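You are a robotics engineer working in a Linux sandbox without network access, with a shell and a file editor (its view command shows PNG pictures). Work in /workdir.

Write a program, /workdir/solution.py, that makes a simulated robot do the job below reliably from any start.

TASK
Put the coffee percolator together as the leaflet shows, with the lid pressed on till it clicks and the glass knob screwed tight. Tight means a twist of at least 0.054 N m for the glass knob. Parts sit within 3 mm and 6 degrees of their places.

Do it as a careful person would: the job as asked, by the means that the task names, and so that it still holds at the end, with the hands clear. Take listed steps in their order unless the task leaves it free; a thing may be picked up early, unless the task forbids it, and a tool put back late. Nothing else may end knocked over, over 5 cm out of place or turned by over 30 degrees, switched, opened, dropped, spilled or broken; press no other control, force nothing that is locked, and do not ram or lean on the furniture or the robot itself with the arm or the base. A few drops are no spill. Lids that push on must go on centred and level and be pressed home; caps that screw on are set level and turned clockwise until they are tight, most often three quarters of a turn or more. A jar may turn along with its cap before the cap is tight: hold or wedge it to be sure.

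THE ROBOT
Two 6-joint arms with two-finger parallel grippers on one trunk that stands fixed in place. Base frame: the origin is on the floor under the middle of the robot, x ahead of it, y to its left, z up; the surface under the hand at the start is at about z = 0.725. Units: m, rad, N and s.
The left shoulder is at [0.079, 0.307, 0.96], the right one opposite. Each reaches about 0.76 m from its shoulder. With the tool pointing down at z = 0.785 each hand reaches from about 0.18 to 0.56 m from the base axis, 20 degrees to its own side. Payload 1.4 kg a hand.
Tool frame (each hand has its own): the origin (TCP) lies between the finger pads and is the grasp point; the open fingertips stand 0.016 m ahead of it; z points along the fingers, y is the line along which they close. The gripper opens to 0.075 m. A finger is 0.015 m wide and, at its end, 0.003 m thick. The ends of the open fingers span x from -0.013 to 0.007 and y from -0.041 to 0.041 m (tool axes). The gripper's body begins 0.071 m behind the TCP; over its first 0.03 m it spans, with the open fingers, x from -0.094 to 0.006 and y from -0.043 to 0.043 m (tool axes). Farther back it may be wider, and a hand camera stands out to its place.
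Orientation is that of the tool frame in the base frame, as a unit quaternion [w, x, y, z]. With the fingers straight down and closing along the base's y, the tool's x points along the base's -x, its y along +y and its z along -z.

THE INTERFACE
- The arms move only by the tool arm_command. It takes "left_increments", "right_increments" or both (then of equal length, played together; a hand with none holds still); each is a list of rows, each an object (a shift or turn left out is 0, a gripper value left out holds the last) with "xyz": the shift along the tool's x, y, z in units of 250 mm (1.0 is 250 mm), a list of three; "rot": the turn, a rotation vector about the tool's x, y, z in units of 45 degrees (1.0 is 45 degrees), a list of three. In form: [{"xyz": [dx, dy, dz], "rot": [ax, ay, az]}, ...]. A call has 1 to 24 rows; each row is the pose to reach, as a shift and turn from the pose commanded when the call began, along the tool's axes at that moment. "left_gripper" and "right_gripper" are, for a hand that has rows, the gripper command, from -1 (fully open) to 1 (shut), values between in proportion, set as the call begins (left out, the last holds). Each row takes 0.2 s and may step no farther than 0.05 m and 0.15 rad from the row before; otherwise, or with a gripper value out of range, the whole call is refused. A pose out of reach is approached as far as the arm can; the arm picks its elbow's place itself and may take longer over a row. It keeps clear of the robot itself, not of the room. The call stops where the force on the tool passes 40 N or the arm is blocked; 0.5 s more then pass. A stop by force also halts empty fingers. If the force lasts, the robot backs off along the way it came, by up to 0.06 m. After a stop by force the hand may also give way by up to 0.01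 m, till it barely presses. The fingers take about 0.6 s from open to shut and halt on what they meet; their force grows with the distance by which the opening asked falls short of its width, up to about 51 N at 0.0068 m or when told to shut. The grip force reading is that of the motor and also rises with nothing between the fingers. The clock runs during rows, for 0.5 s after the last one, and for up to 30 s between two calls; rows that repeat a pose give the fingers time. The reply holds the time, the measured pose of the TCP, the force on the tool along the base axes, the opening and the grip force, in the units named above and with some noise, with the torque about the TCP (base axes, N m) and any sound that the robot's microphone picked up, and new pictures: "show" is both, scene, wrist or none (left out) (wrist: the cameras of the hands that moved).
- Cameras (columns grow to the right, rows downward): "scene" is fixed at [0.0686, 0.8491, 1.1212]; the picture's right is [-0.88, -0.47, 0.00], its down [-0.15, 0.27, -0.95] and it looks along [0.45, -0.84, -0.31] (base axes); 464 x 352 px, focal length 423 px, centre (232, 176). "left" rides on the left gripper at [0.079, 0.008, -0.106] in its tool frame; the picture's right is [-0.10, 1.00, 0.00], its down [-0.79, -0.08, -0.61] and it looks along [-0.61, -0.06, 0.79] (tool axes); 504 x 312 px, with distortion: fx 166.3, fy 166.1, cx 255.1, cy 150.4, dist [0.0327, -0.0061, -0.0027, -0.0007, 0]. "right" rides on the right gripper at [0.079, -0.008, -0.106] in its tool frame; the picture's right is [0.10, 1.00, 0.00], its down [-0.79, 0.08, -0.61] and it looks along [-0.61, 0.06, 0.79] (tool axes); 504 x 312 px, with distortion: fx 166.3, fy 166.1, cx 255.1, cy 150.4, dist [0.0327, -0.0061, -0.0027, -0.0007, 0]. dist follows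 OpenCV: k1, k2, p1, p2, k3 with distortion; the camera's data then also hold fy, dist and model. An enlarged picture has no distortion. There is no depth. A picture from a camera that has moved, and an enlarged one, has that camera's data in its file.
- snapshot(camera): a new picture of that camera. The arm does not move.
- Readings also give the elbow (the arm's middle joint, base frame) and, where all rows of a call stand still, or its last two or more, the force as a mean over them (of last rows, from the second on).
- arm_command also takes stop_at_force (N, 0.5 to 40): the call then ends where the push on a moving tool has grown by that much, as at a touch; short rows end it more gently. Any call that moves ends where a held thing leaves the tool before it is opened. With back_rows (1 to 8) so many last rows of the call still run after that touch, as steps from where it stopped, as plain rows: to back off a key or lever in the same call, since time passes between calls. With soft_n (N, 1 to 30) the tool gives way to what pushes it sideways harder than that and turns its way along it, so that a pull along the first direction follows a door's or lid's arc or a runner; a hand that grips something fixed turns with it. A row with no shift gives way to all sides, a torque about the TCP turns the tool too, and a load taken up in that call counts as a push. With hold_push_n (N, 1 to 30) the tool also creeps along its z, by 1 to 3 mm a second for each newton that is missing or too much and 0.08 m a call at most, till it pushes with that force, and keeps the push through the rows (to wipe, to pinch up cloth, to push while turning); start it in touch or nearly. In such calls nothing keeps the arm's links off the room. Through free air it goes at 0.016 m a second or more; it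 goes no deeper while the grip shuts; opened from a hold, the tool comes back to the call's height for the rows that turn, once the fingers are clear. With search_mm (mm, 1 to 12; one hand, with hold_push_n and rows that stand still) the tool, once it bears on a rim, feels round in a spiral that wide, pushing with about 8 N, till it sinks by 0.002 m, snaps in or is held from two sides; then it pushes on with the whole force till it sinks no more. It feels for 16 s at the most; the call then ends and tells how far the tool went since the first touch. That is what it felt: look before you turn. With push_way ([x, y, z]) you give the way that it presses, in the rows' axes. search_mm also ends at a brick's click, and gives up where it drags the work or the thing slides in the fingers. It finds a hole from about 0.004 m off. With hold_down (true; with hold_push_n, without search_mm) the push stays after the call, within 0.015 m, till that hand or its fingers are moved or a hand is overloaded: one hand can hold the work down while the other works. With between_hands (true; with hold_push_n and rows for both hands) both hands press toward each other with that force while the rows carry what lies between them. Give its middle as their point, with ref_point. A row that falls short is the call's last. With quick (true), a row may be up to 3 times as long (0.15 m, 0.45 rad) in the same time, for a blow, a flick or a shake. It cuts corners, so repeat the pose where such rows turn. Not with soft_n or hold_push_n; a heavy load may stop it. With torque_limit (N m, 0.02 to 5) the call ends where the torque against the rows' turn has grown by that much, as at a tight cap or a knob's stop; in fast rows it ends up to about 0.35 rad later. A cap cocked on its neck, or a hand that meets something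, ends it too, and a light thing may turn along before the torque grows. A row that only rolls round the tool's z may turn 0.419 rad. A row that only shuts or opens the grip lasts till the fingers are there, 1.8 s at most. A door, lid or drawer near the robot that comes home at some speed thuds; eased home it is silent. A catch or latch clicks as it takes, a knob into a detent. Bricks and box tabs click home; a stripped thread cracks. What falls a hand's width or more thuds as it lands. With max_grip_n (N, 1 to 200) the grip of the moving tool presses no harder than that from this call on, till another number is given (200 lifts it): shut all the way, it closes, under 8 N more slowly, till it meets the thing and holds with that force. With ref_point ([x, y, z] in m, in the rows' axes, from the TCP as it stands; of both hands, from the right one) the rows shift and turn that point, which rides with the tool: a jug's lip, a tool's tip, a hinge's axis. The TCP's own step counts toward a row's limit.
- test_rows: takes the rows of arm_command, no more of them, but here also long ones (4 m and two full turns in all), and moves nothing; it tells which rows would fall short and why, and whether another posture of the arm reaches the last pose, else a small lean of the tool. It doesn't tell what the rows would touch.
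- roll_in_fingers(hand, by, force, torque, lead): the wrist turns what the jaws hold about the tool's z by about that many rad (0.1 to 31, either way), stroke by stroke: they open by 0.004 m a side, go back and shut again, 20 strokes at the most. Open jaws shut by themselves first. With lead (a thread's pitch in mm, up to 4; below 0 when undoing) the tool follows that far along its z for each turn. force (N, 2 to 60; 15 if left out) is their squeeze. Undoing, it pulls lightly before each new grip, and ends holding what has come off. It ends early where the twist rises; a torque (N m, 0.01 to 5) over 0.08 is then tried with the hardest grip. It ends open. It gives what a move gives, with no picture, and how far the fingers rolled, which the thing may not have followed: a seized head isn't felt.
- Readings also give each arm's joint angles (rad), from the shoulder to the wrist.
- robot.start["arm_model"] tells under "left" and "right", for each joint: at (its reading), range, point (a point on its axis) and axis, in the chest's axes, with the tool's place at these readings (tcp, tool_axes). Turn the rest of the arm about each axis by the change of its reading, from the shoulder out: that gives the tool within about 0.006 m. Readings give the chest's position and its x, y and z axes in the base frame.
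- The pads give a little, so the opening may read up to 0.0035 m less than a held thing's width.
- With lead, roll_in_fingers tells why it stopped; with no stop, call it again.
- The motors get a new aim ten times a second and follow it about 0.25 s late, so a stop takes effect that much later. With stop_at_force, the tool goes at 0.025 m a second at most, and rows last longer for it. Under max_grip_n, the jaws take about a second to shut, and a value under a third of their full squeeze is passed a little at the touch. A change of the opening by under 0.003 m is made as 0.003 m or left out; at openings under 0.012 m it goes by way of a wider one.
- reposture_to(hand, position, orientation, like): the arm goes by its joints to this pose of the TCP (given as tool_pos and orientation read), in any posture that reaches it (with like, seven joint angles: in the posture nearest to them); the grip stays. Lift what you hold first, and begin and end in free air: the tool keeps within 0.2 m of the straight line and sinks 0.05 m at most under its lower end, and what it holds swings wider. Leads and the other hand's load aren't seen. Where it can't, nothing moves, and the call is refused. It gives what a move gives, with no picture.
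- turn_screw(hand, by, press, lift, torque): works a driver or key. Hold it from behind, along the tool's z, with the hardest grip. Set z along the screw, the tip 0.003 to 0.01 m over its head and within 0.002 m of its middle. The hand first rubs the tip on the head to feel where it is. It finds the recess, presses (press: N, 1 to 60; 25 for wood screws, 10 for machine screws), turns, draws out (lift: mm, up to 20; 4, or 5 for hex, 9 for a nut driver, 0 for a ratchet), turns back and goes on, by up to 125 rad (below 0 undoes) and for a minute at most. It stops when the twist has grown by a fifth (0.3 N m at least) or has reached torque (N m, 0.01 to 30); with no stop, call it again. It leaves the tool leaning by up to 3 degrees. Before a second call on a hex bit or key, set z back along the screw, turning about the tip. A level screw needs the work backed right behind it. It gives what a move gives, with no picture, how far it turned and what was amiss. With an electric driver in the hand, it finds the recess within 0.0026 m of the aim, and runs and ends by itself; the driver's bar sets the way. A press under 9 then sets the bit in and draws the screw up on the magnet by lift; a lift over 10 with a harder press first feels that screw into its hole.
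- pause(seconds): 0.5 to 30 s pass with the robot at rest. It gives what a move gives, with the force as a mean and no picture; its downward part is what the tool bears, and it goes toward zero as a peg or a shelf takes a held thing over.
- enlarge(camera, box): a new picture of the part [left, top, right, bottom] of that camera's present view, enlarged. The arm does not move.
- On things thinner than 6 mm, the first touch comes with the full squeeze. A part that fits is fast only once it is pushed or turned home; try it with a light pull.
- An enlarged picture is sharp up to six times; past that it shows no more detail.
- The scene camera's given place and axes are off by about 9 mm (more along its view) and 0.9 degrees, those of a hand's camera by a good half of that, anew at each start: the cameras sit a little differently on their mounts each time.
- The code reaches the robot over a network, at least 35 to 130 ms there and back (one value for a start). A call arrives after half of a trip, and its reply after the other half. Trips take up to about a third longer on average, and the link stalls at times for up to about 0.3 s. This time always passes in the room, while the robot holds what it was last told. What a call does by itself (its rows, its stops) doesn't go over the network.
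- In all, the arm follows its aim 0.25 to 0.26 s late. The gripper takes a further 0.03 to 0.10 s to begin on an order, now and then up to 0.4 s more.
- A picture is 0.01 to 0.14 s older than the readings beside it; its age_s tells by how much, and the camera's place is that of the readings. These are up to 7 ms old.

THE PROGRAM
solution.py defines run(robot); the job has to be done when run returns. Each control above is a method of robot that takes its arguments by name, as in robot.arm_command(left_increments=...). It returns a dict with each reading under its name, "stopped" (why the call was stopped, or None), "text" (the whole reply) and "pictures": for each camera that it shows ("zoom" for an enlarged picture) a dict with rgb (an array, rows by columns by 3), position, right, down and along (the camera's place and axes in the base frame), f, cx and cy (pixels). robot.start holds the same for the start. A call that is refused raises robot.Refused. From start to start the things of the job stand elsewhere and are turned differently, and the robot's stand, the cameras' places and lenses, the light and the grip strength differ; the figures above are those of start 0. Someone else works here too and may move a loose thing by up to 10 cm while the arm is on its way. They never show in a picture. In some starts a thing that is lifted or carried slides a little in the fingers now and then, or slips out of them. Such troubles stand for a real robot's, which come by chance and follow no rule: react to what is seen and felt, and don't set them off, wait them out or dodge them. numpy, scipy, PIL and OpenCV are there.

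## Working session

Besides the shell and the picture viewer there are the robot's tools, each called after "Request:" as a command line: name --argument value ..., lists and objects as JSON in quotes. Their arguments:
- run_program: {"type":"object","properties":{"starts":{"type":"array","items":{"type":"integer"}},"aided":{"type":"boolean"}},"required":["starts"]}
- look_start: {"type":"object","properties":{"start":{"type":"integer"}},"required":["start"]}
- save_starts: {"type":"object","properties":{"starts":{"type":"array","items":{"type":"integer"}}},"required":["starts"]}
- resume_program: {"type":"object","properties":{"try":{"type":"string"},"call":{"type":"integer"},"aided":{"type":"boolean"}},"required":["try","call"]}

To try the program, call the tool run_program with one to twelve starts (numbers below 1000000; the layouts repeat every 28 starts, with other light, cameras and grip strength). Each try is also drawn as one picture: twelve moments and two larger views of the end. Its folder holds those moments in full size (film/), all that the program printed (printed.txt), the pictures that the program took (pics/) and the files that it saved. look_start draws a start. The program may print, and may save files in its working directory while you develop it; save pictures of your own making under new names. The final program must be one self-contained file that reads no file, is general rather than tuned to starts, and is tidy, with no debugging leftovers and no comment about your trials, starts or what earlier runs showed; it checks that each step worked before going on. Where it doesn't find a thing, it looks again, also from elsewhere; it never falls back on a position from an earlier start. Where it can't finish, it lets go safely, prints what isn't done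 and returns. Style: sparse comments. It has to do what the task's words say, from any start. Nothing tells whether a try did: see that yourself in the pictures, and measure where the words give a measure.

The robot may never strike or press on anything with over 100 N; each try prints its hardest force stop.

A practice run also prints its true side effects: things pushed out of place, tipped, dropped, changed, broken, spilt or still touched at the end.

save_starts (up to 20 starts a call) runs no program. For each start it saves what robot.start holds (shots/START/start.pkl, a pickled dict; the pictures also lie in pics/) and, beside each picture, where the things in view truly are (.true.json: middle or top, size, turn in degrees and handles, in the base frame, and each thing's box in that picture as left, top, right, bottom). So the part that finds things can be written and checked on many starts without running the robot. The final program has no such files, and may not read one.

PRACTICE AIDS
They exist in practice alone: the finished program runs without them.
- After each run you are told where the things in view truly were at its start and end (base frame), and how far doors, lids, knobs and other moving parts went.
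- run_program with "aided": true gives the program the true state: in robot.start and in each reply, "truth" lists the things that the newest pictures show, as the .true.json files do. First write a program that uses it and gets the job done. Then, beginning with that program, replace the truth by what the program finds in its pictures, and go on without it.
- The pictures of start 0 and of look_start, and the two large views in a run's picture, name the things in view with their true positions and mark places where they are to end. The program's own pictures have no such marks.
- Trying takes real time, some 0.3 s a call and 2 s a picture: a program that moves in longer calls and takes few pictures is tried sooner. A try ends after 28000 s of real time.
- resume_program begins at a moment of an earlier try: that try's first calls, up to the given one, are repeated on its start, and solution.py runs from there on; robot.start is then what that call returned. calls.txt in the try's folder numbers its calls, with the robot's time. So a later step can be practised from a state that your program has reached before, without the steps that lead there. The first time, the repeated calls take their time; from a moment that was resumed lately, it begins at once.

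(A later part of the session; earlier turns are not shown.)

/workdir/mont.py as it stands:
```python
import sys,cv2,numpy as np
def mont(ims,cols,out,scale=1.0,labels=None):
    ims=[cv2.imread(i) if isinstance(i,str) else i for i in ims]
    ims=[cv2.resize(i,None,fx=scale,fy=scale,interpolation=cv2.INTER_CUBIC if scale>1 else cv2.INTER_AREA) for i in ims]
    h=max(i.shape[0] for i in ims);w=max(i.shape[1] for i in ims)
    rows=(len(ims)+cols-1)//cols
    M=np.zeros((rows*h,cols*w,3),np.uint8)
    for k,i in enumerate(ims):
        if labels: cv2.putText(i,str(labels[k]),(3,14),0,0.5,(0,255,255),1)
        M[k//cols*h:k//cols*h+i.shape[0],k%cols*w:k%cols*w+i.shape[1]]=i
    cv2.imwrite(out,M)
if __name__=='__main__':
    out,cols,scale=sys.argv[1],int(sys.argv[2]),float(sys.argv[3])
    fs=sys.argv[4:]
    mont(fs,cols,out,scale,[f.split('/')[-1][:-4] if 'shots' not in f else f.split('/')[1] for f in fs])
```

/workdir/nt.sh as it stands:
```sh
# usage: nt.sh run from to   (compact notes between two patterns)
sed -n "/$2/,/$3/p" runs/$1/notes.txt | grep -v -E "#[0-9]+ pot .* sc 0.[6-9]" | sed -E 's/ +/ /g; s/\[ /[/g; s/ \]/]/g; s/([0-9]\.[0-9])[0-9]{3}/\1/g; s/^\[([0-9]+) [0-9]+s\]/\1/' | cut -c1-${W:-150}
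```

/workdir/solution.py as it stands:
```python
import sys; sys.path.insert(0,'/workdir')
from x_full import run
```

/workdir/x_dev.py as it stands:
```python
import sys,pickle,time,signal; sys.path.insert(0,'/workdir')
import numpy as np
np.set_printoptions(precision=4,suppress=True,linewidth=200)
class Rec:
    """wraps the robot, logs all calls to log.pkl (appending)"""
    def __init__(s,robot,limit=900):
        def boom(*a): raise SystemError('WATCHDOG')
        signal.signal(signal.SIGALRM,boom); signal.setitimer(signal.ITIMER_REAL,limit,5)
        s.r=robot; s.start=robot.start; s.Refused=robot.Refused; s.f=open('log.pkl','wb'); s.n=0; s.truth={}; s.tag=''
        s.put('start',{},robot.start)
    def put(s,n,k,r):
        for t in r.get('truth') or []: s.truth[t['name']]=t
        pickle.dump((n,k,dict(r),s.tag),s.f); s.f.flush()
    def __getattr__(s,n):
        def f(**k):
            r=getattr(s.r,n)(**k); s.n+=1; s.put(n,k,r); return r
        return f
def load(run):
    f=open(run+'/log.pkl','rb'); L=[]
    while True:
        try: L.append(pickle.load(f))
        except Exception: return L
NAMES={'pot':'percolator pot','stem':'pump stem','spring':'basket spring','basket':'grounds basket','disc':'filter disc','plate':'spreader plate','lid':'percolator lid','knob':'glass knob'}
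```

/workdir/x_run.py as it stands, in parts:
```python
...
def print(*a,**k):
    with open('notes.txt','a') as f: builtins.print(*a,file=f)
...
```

View /workdir/v/a.png

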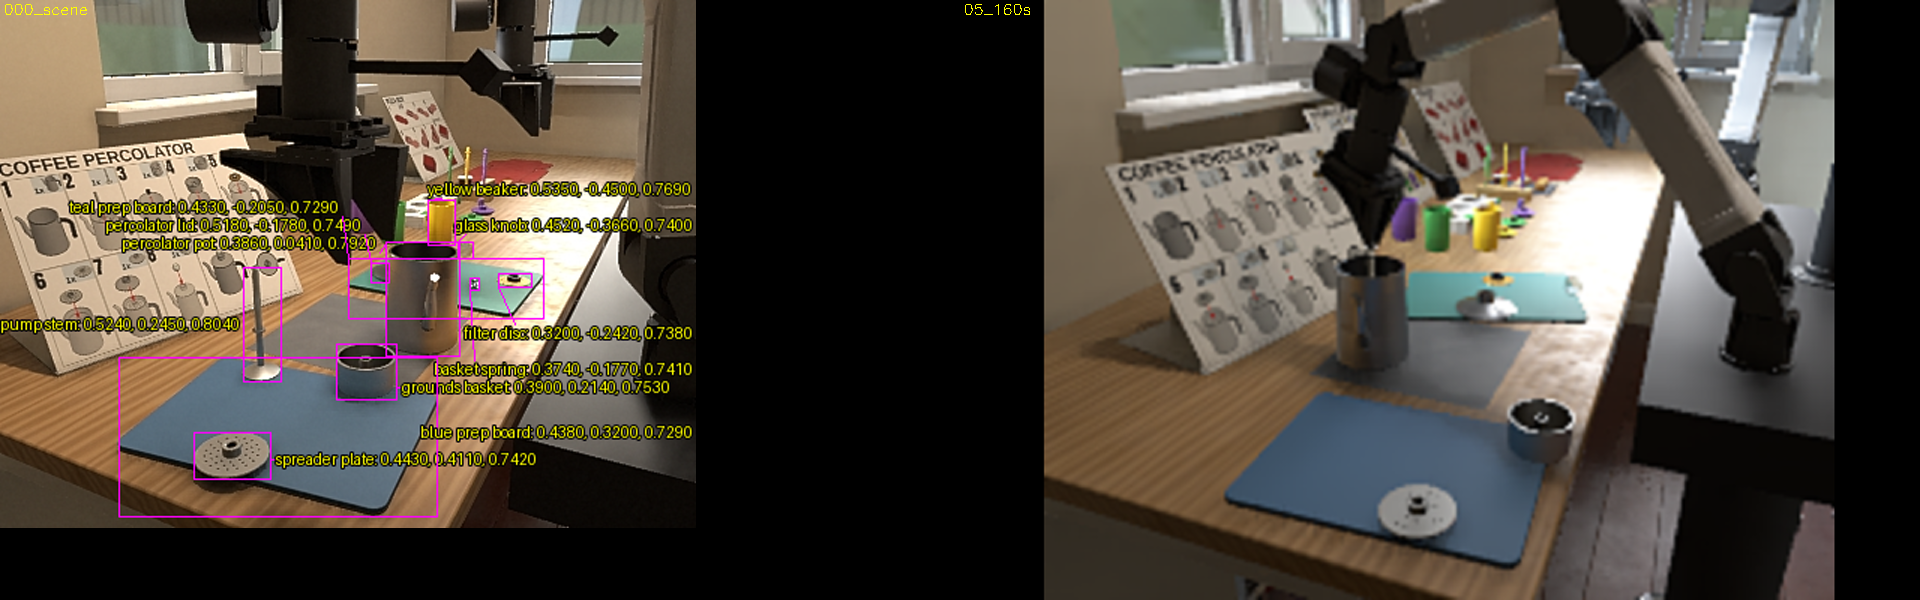

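```bash
cd /workdir; ./nt.sh 017_start12 "===== pump" "TROUBLE" | cut -c1-170; python3 - <<'E'
from x_dev import *
def show(run,a,b):
  L=load(run)
  for i in range(a,min(b,len(L))):
    n,k,r,t=L[i]; h='left' if 'left_increments' in k else 'right'
    if n=='arm_command': print(i,h,len(k[h+'_increments']),r.get(h+'_tool_pos'),r.get(h+'_ft_force'),r.get(h+'_finger_gap'),r.get(h+'_joint angles'),(r.get('stopped') or '')[:60])
show('runs/017_start12',42,50); print(); show('runs/017_start6',198,203); print(); show('runs/017_start0',470,478)
E
./nt.sh 017_start0 "===== glass" "TROUBLE" | cut -c1-150; R=runs/017_start0/ov;  python3 mont.py v/a.png 4 .9 $R/20[6-9]*.jpg $R/21[0-6]*.jpg runs/017_start12/ov/002*
```

```text
38 ===== pump stem
42 #2 examine left stem sc 0.80 d [5.7 1.1 -5.3] da 2.1 tilt 97.8 [np.float64(0.8)]
42 plan left 1 140 (array([0.317, 0.307, 0.757]), array([0.49, 0.86, -0.14]))
47 #3 sight left stem sc 0.78 d [3.8 0.9 -4.8] da 0.3 tilt 97.7
52 #4 sight left stem sc 0.69 d [2.6 -0.7 -2.1] da 1.8 tilt 99.5
54 TROUBLE stopped in row 1 (left hand): the force on the tool passed its limit at 42 N (the readings are from after the stop); the commanded pose is 
43 left 5 [0.7178, 0.3594, 0.8086] [0.3, -0.1, 1.7] 0.0747 [-0.084, 1.197, 0.0, 0.827, 0.284, 1.606, 0.038] 
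44 left 6 [0.7173, 0.3597, 0.8075] [-0.1, -0.7, 0.6] 0.0227 [-0.084, 1.197, 0.0, 0.831, 0.281, 1.604, 0.037] 
45 left 1 [0.7152, 0.3588, 0.8047] [8.4, 1.4, -1.6] 0.0227 [-0.084, 1.185, 0.0, 0.871, 0.25, 1.609, 0.047] 
46 left 1 [0.7166, 0.3605, 0.8081] [-0.4, 0.4, -0.7] 0.0227 [-0.086, 1.18, 0.0, 0.869, 0.25, 1.609, 0.045] 
48 left 3 [0.7291, 0.3617, 0.7764] [7.9, 0.3, -2.3] 0.0227 [-0.086, 1.314, 0.0, 0.731, 0.248, 1.611, 0.044] 
49 left 1 [0.7282, 0.3632, 0.7734] [-9.2, -1.1, 1.3] 0.0227 [-0.086, 1.332, 0.0, 0.698, 0.278, 1.614, 0.044] 

198 left 6 [0.2997, -0.0564, 0.8109] [0.8, -1.7, -0.2] 0.075 [1.038, 0.499, 0.0, 1.962, 0.169, 1.815, 0.361] 
200 left 24 [0.301, -0.044, 0.7986] [3.3, -1.8, 0.9] 0.0748 [1.237, 0.686, 0.0, 1.843, 0.435, 2.054, -1.365] 

470 left 14 [0.293, -0.1355, 0.8109] [-0.5, 0.1, 1.8] 0.0447 [1.161, 0.649, 0.0, 1.77, 0.098, 1.923, 0.431] 
471 left 6 [0.2937, -0.135, 0.81] [-0.9, 2.1, 0.4] 0.0 [1.159, 0.649, 0.0, 1.777, 0.087, 1.925, 0.435] 
472 left 6 [0.2929, -0.1353, 0.81] [-0.6, 1.0, -0.3] 0.0099 [1.161, 0.649, 0.0, 1.777, 0.087, 1.925, 0.435] 
473 left 5 [0.2929, -0.1354, 0.81] [-0.1, 1.1, -0.6] 0.0099 [1.161, 0.649, 0.0, 1.777, 0.087, 1.925, 0.435] 
474 right 6 [0.3081, -0.3523, 0.98] [0.2, 0.9, 0.2] 0.0751 [-0.209, -0.028, 0.0, 1.838, 1.197, 1.567, -0.009] 
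475 left 24 [0.2929, -0.1354, 0.81] [0.0, 1.1, 0.0] 0.0099 [1.161, 0.649, 0.0, 1.777, 0.087, 1.925, 0.435] 
364 ===== glass knob
368 #206 examine right knob sc 0.51 d [1.7 19.7 8.6] da 177.1 tilt 177.1 [np.float64(0.39), np.float64(0.51), np.float64(0.34)]
371 #207 examine right knob sc 0.52 d [1.4 19.8 11.7] da 177.4 tilt 177.4 [np.float64(0.3), np.float64(0.52), np.float64(0.3)]
371 plan right 0 -130 (array([0.317, -0.136, 0.748]), array([-0.87, 0.5 , 0.]))
375 #208 sight right knob sc 0.61 d [0.8 -1.1 1.7] da 0.4 tilt 177.0
377 #209 sight right knob sc 0.75 d [-0.6 0.5 0.2] da 0.5 tilt 177.2
382 gripped 0.0 [-0.0 -0.3 0.5]
384 #210 held right knob sc 0.74 d [-0.7 -1.8 -0.1] da 0.5 tilt 177.3
386 #211 held right knob sc 0.56 d [-0.3 -0.2 0.5] da 0.4 tilt 90.5
388 press 2 None [0.3 -0.1 0.7] [-0.6, -1.6, 4.0] None
388 put down [0.186 -0.8 -1.4]
395 #212 examine left knob sc 0.62 d [1.2 -9.1 4.5] da 150.9 tilt 90.4 [np.float64(0.37), np.float64(0.31), np.float64(0.62)]
398 #213 examine left knob sc 0.66 d [2.5 -2.7 -0.3] da 0.8 tilt 89.2 [np.float64(0.36), np.float64(0.41), np.float64(0.66)]
398 plan left 0 -40 (array([0.352, 0.24 , 0.733]), array([0., 0., 1.]))
405 #214 sight left knob sc 0.60 d [0.3 0.5 -1.1] da 0.5 tilt 89.3
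410 #215 sight left knob sc 0.62 d [-0. -0.1 -0.] da 0.1 tilt 89.1
415 gripped 0.0 [-4.542 -12.4 65.9]
415 TROUBLE the grip on the glass knob missed
```

View /workdir/v/a.png

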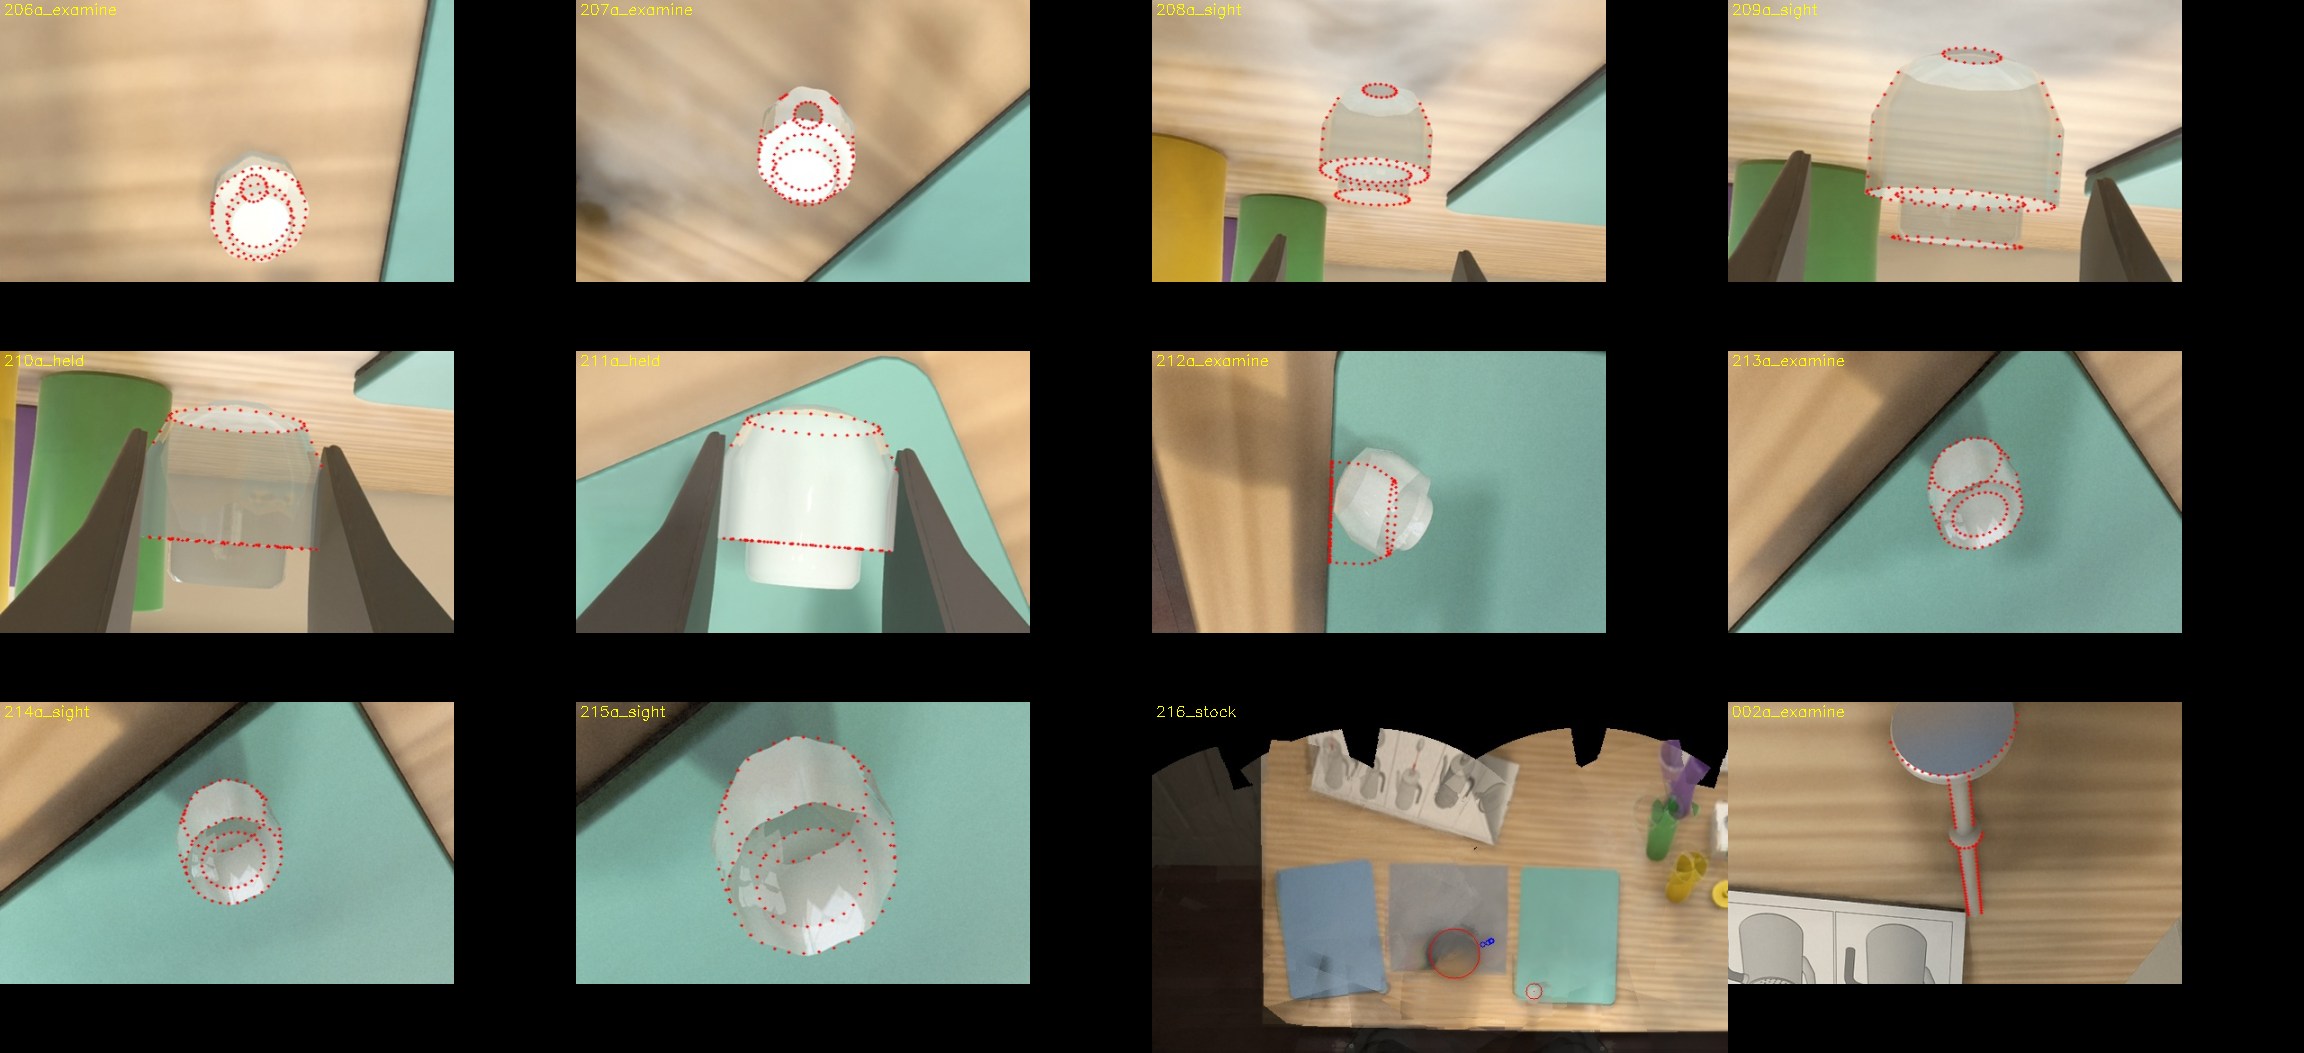

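```bash
cd /workdir; cat > x_show.py <<'E'
from x_dev import *
import sys
def show(run,a,b):
  L=load(run)
  for i in range(a,min(b,len(L))):
    n,k,r,t=L[i]; h='left' if 'left_increments' in k else 'right'
    if n=='arm_command': print(i,h,len(k[h+'_increments']),np.round(np.array(k[h+'_increments'][-1].get('xyz',[0]*3))*250,1),r.get(h+'_tool_pos'),r.get(h+'_ft_force'),r.get(h+'_finger_gap'),r.get(h+'_joint angles'),(r.get('stopped') or '')[:90],r.get('heard') or '')
if __name__=='__main__': show('runs/'+sys.argv[1],int(sys.argv[2]),int(sys.argv[3]))
E
python3 x_show.py 017_start12 48 58;  grep -E "TROUBLE|plan" runs/017_start12/notes.txt | cut -c1-140; R=runs/017_start12; python3 mont.py v/a.png 3 1.2 $R/ov/003* $R/ov/004* $R/film/01*  $R/film/02* $R/film/03*
```

```text
48 left 3 [16.9  0.5 31.1] [0.7291, 0.3617, 0.7764] [7.9, 0.3, -2.3] 0.0227 [-0.086, 1.314, 0.0, 0.731, 0.248, 1.611, 0.044]  
49 left 1 [1.6 0.8 0.6] [0.7282, 0.3632, 0.7734] [-9.2, -1.1, 1.3] 0.0227 [-0.086, 1.332, 0.0, 0.698, 0.278, 1.614, 0.044]  
50 left 1 [-1.1 -0.8 -0.9] [0.7269, 0.363, 0.7734] [9.8, 0.5, -2.1] 0.0227 [-0.087, 1.323, 0.0, 0.717, 0.269, 1.613, 0.044]  
51 left 1 [-2.  -0.8  0.1] [0.7296, 0.3624, 0.7769] [8.5, -0.2, -2.2] 0.0227 [-0.086, 1.325, 0.0, 0.707, 0.265, 1.609, 0.044]  
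53 left 5 [10.2 -0.7 16.8] [0.7554, 0.3643, 0.7915] [-5.5, -0.4, 17.7] 0.0227 [-0.086, 1.478, 0.0, 0.377, 0.372, 1.607, 0.042]  
54 left 10 [38.6  1.3  4.5] [0.7574, 0.3638, 0.796] [-31.5, -1.8, -3.3] 0.0227 [-0.086, 1.431, 0.0, 0.471, 0.304, 1.606, 0.042] stopped in row 1 (left hand): the force on the tool passed its limit at 42 N (the readings 
55 left 6 [0 0 0] [0.7417, 0.3625, 0.7688] [-32.8, -3.1, -2.4] 0.0317 [-0.086, 1.452, 0.0, 0.485, 0.351, 1.606, 0.042] stopped in row 1 (left hand): the force on the tool passed its limit at 40 N (the readings 
56 left 8 [-50.6  -1.1 -40.3] [0.7517, 0.363, 0.8533] [9.6, 1.0, -0.7] 0.0227 [-0.086, 1.22, 0.0, 0.7, 0.236, 1.604, 0.042]  
57 right 6 [0 0 0] [0.3025, -0.3539, 0.9831] [-0.7, -0.1, -0.8] 0.0747 [-0.215, -0.044, 0.0, 1.841, 1.215, 1.571, -0.03]  
[42 148s] plan left 1 140 (array([0.317, 0.307, 0.757]), array([ 0.49,  0.86, -0.14]))
[54 162s] TROUBLE stopped in row 1 (left hand): the force on the tool passed its limit at 42 N (the readings are from after the stop); the c
[88 239s] plan left 1 140 (array([0.352, 0.298, 0.757]), array([ 0.  ,  0.99, -0.14]))
[96 249s] TROUBLE stopped in row 1 (left hand): the force on the tool passed its limit at 40 N (the readings are from after the stop); the c
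[136 342s] plan left 3 90 (array([0.352, 0.298, 0.757]), array([ 0.  ,  0.99, -0.14]))
[146 354s] TROUBLE the grip on the pump stem missed
[180 428s] plan left 1 140 (array([0.352, 0.298, 0.757]), array([ 0.  ,  0.99, -0.14]))
[189 440s] TROUBLE stopped in row 5 (left hand): the force on the tool passed its limit at 40 N (the readings are from after the stop); the 
[223 520s] plan left 1 140 (array([0.352, 0.298, 0.757]), array([ 0.  ,  0.99, -0.14]))
[229 528s] TROUBLE stopped in row 5 (left hand): the force on the tool passed its limit at 46 N (the readings are from after the stop); the 
[263 608s] plan left 1 140 (array([0.352, 0.298, 0.757]), array([ 0.  ,  0.99, -0.14]))
[272 618s] TROUBLE stopped in row 5 (left hand): the force on the tool passed its limit at 44 N (the readings are from after the stop); the 
```

View /workdir/v/a.png

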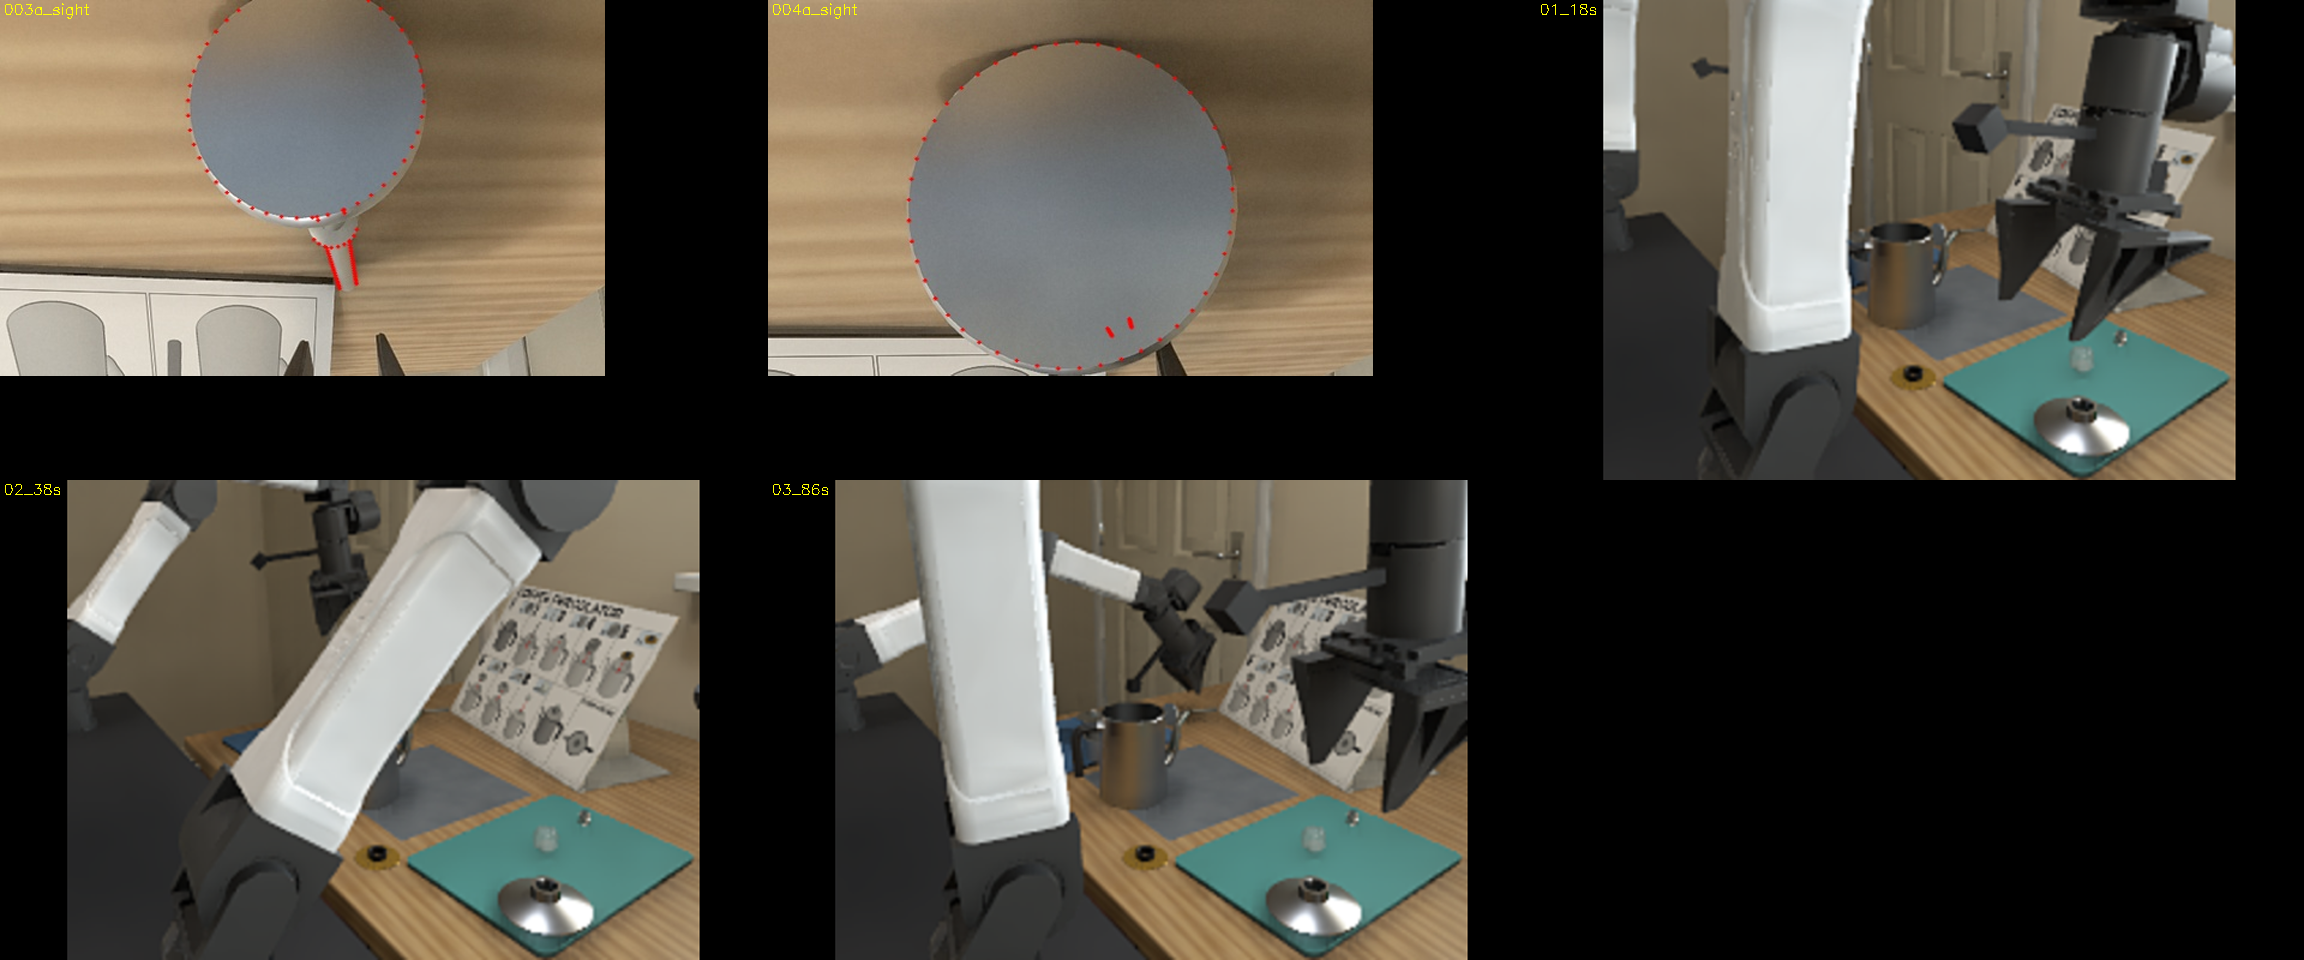

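```bash
cd /workdir; ls; wc -l src/*.py; cat build.sh use.sh nt.sh
```

```text
__pycache__
build.sh
core.py
det.pkl
fin.pkl
mont.py
nt.sh
parts.pkl
pics
runs
shots
solution.py
src
start0
tr.py
use.sh
v
x_ba.py
x_ba2.py
x_ba3.py
x_collect.py
x_d1.py
x_d2.py
x_d3.py
x_d4.py
x_d5.py
x_data.py
x_dev.py
x_dim.py
x_e1.py
x_e2.py
x_e3.py
x_fin.py
x_full.py
x_hys.py
x_lib.py
x_m1.py
x_run.py
x_show.py
x_side.py
x_t1.py
x_t10.py
x_t11.py
x_t12.py
x_t13.py
x_t14.py
x_t2.py
x_t3.py
x_t4.py
x_t5.py
x_t6.py
x_t7.py
x_t8.py
x_t9.py
  160 src/a_base.py
  193 src/b_view.py
  228 src/c1_fit.py
   43 src/c1b_mount.py
   42 src/c2_parts.py
  140 src/d_arm.py
  346 src/e_world.py
  102 src/f_find.py
  228 src/g_hands.py
  221 src/h_job.py
   37 src/i_run.py
 1740 total
cd /workdir; cat src/*.py > core.py
cd /workdir; ./build.sh; printf "import sys; sys.path.insert(0,'/workdir')\nfrom $1 import run\n" > solution.py
# usage: nt.sh run from to   (compact notes between two patterns)
sed -n "/$2/,/$3/p" runs/$1/notes.txt | grep -v -E "#[0-9]+ pot .* sc 0.[6-9]" | sed -E 's/ +/ /g; s/\[ /[/g; s/ \]/]/g; s/([0-9]\.[0-9])[0-9]{3}/\1/g; s/^\[([0-9]+) [0-9]+s\]/\1/' | cut -c1-${W:-150}
```

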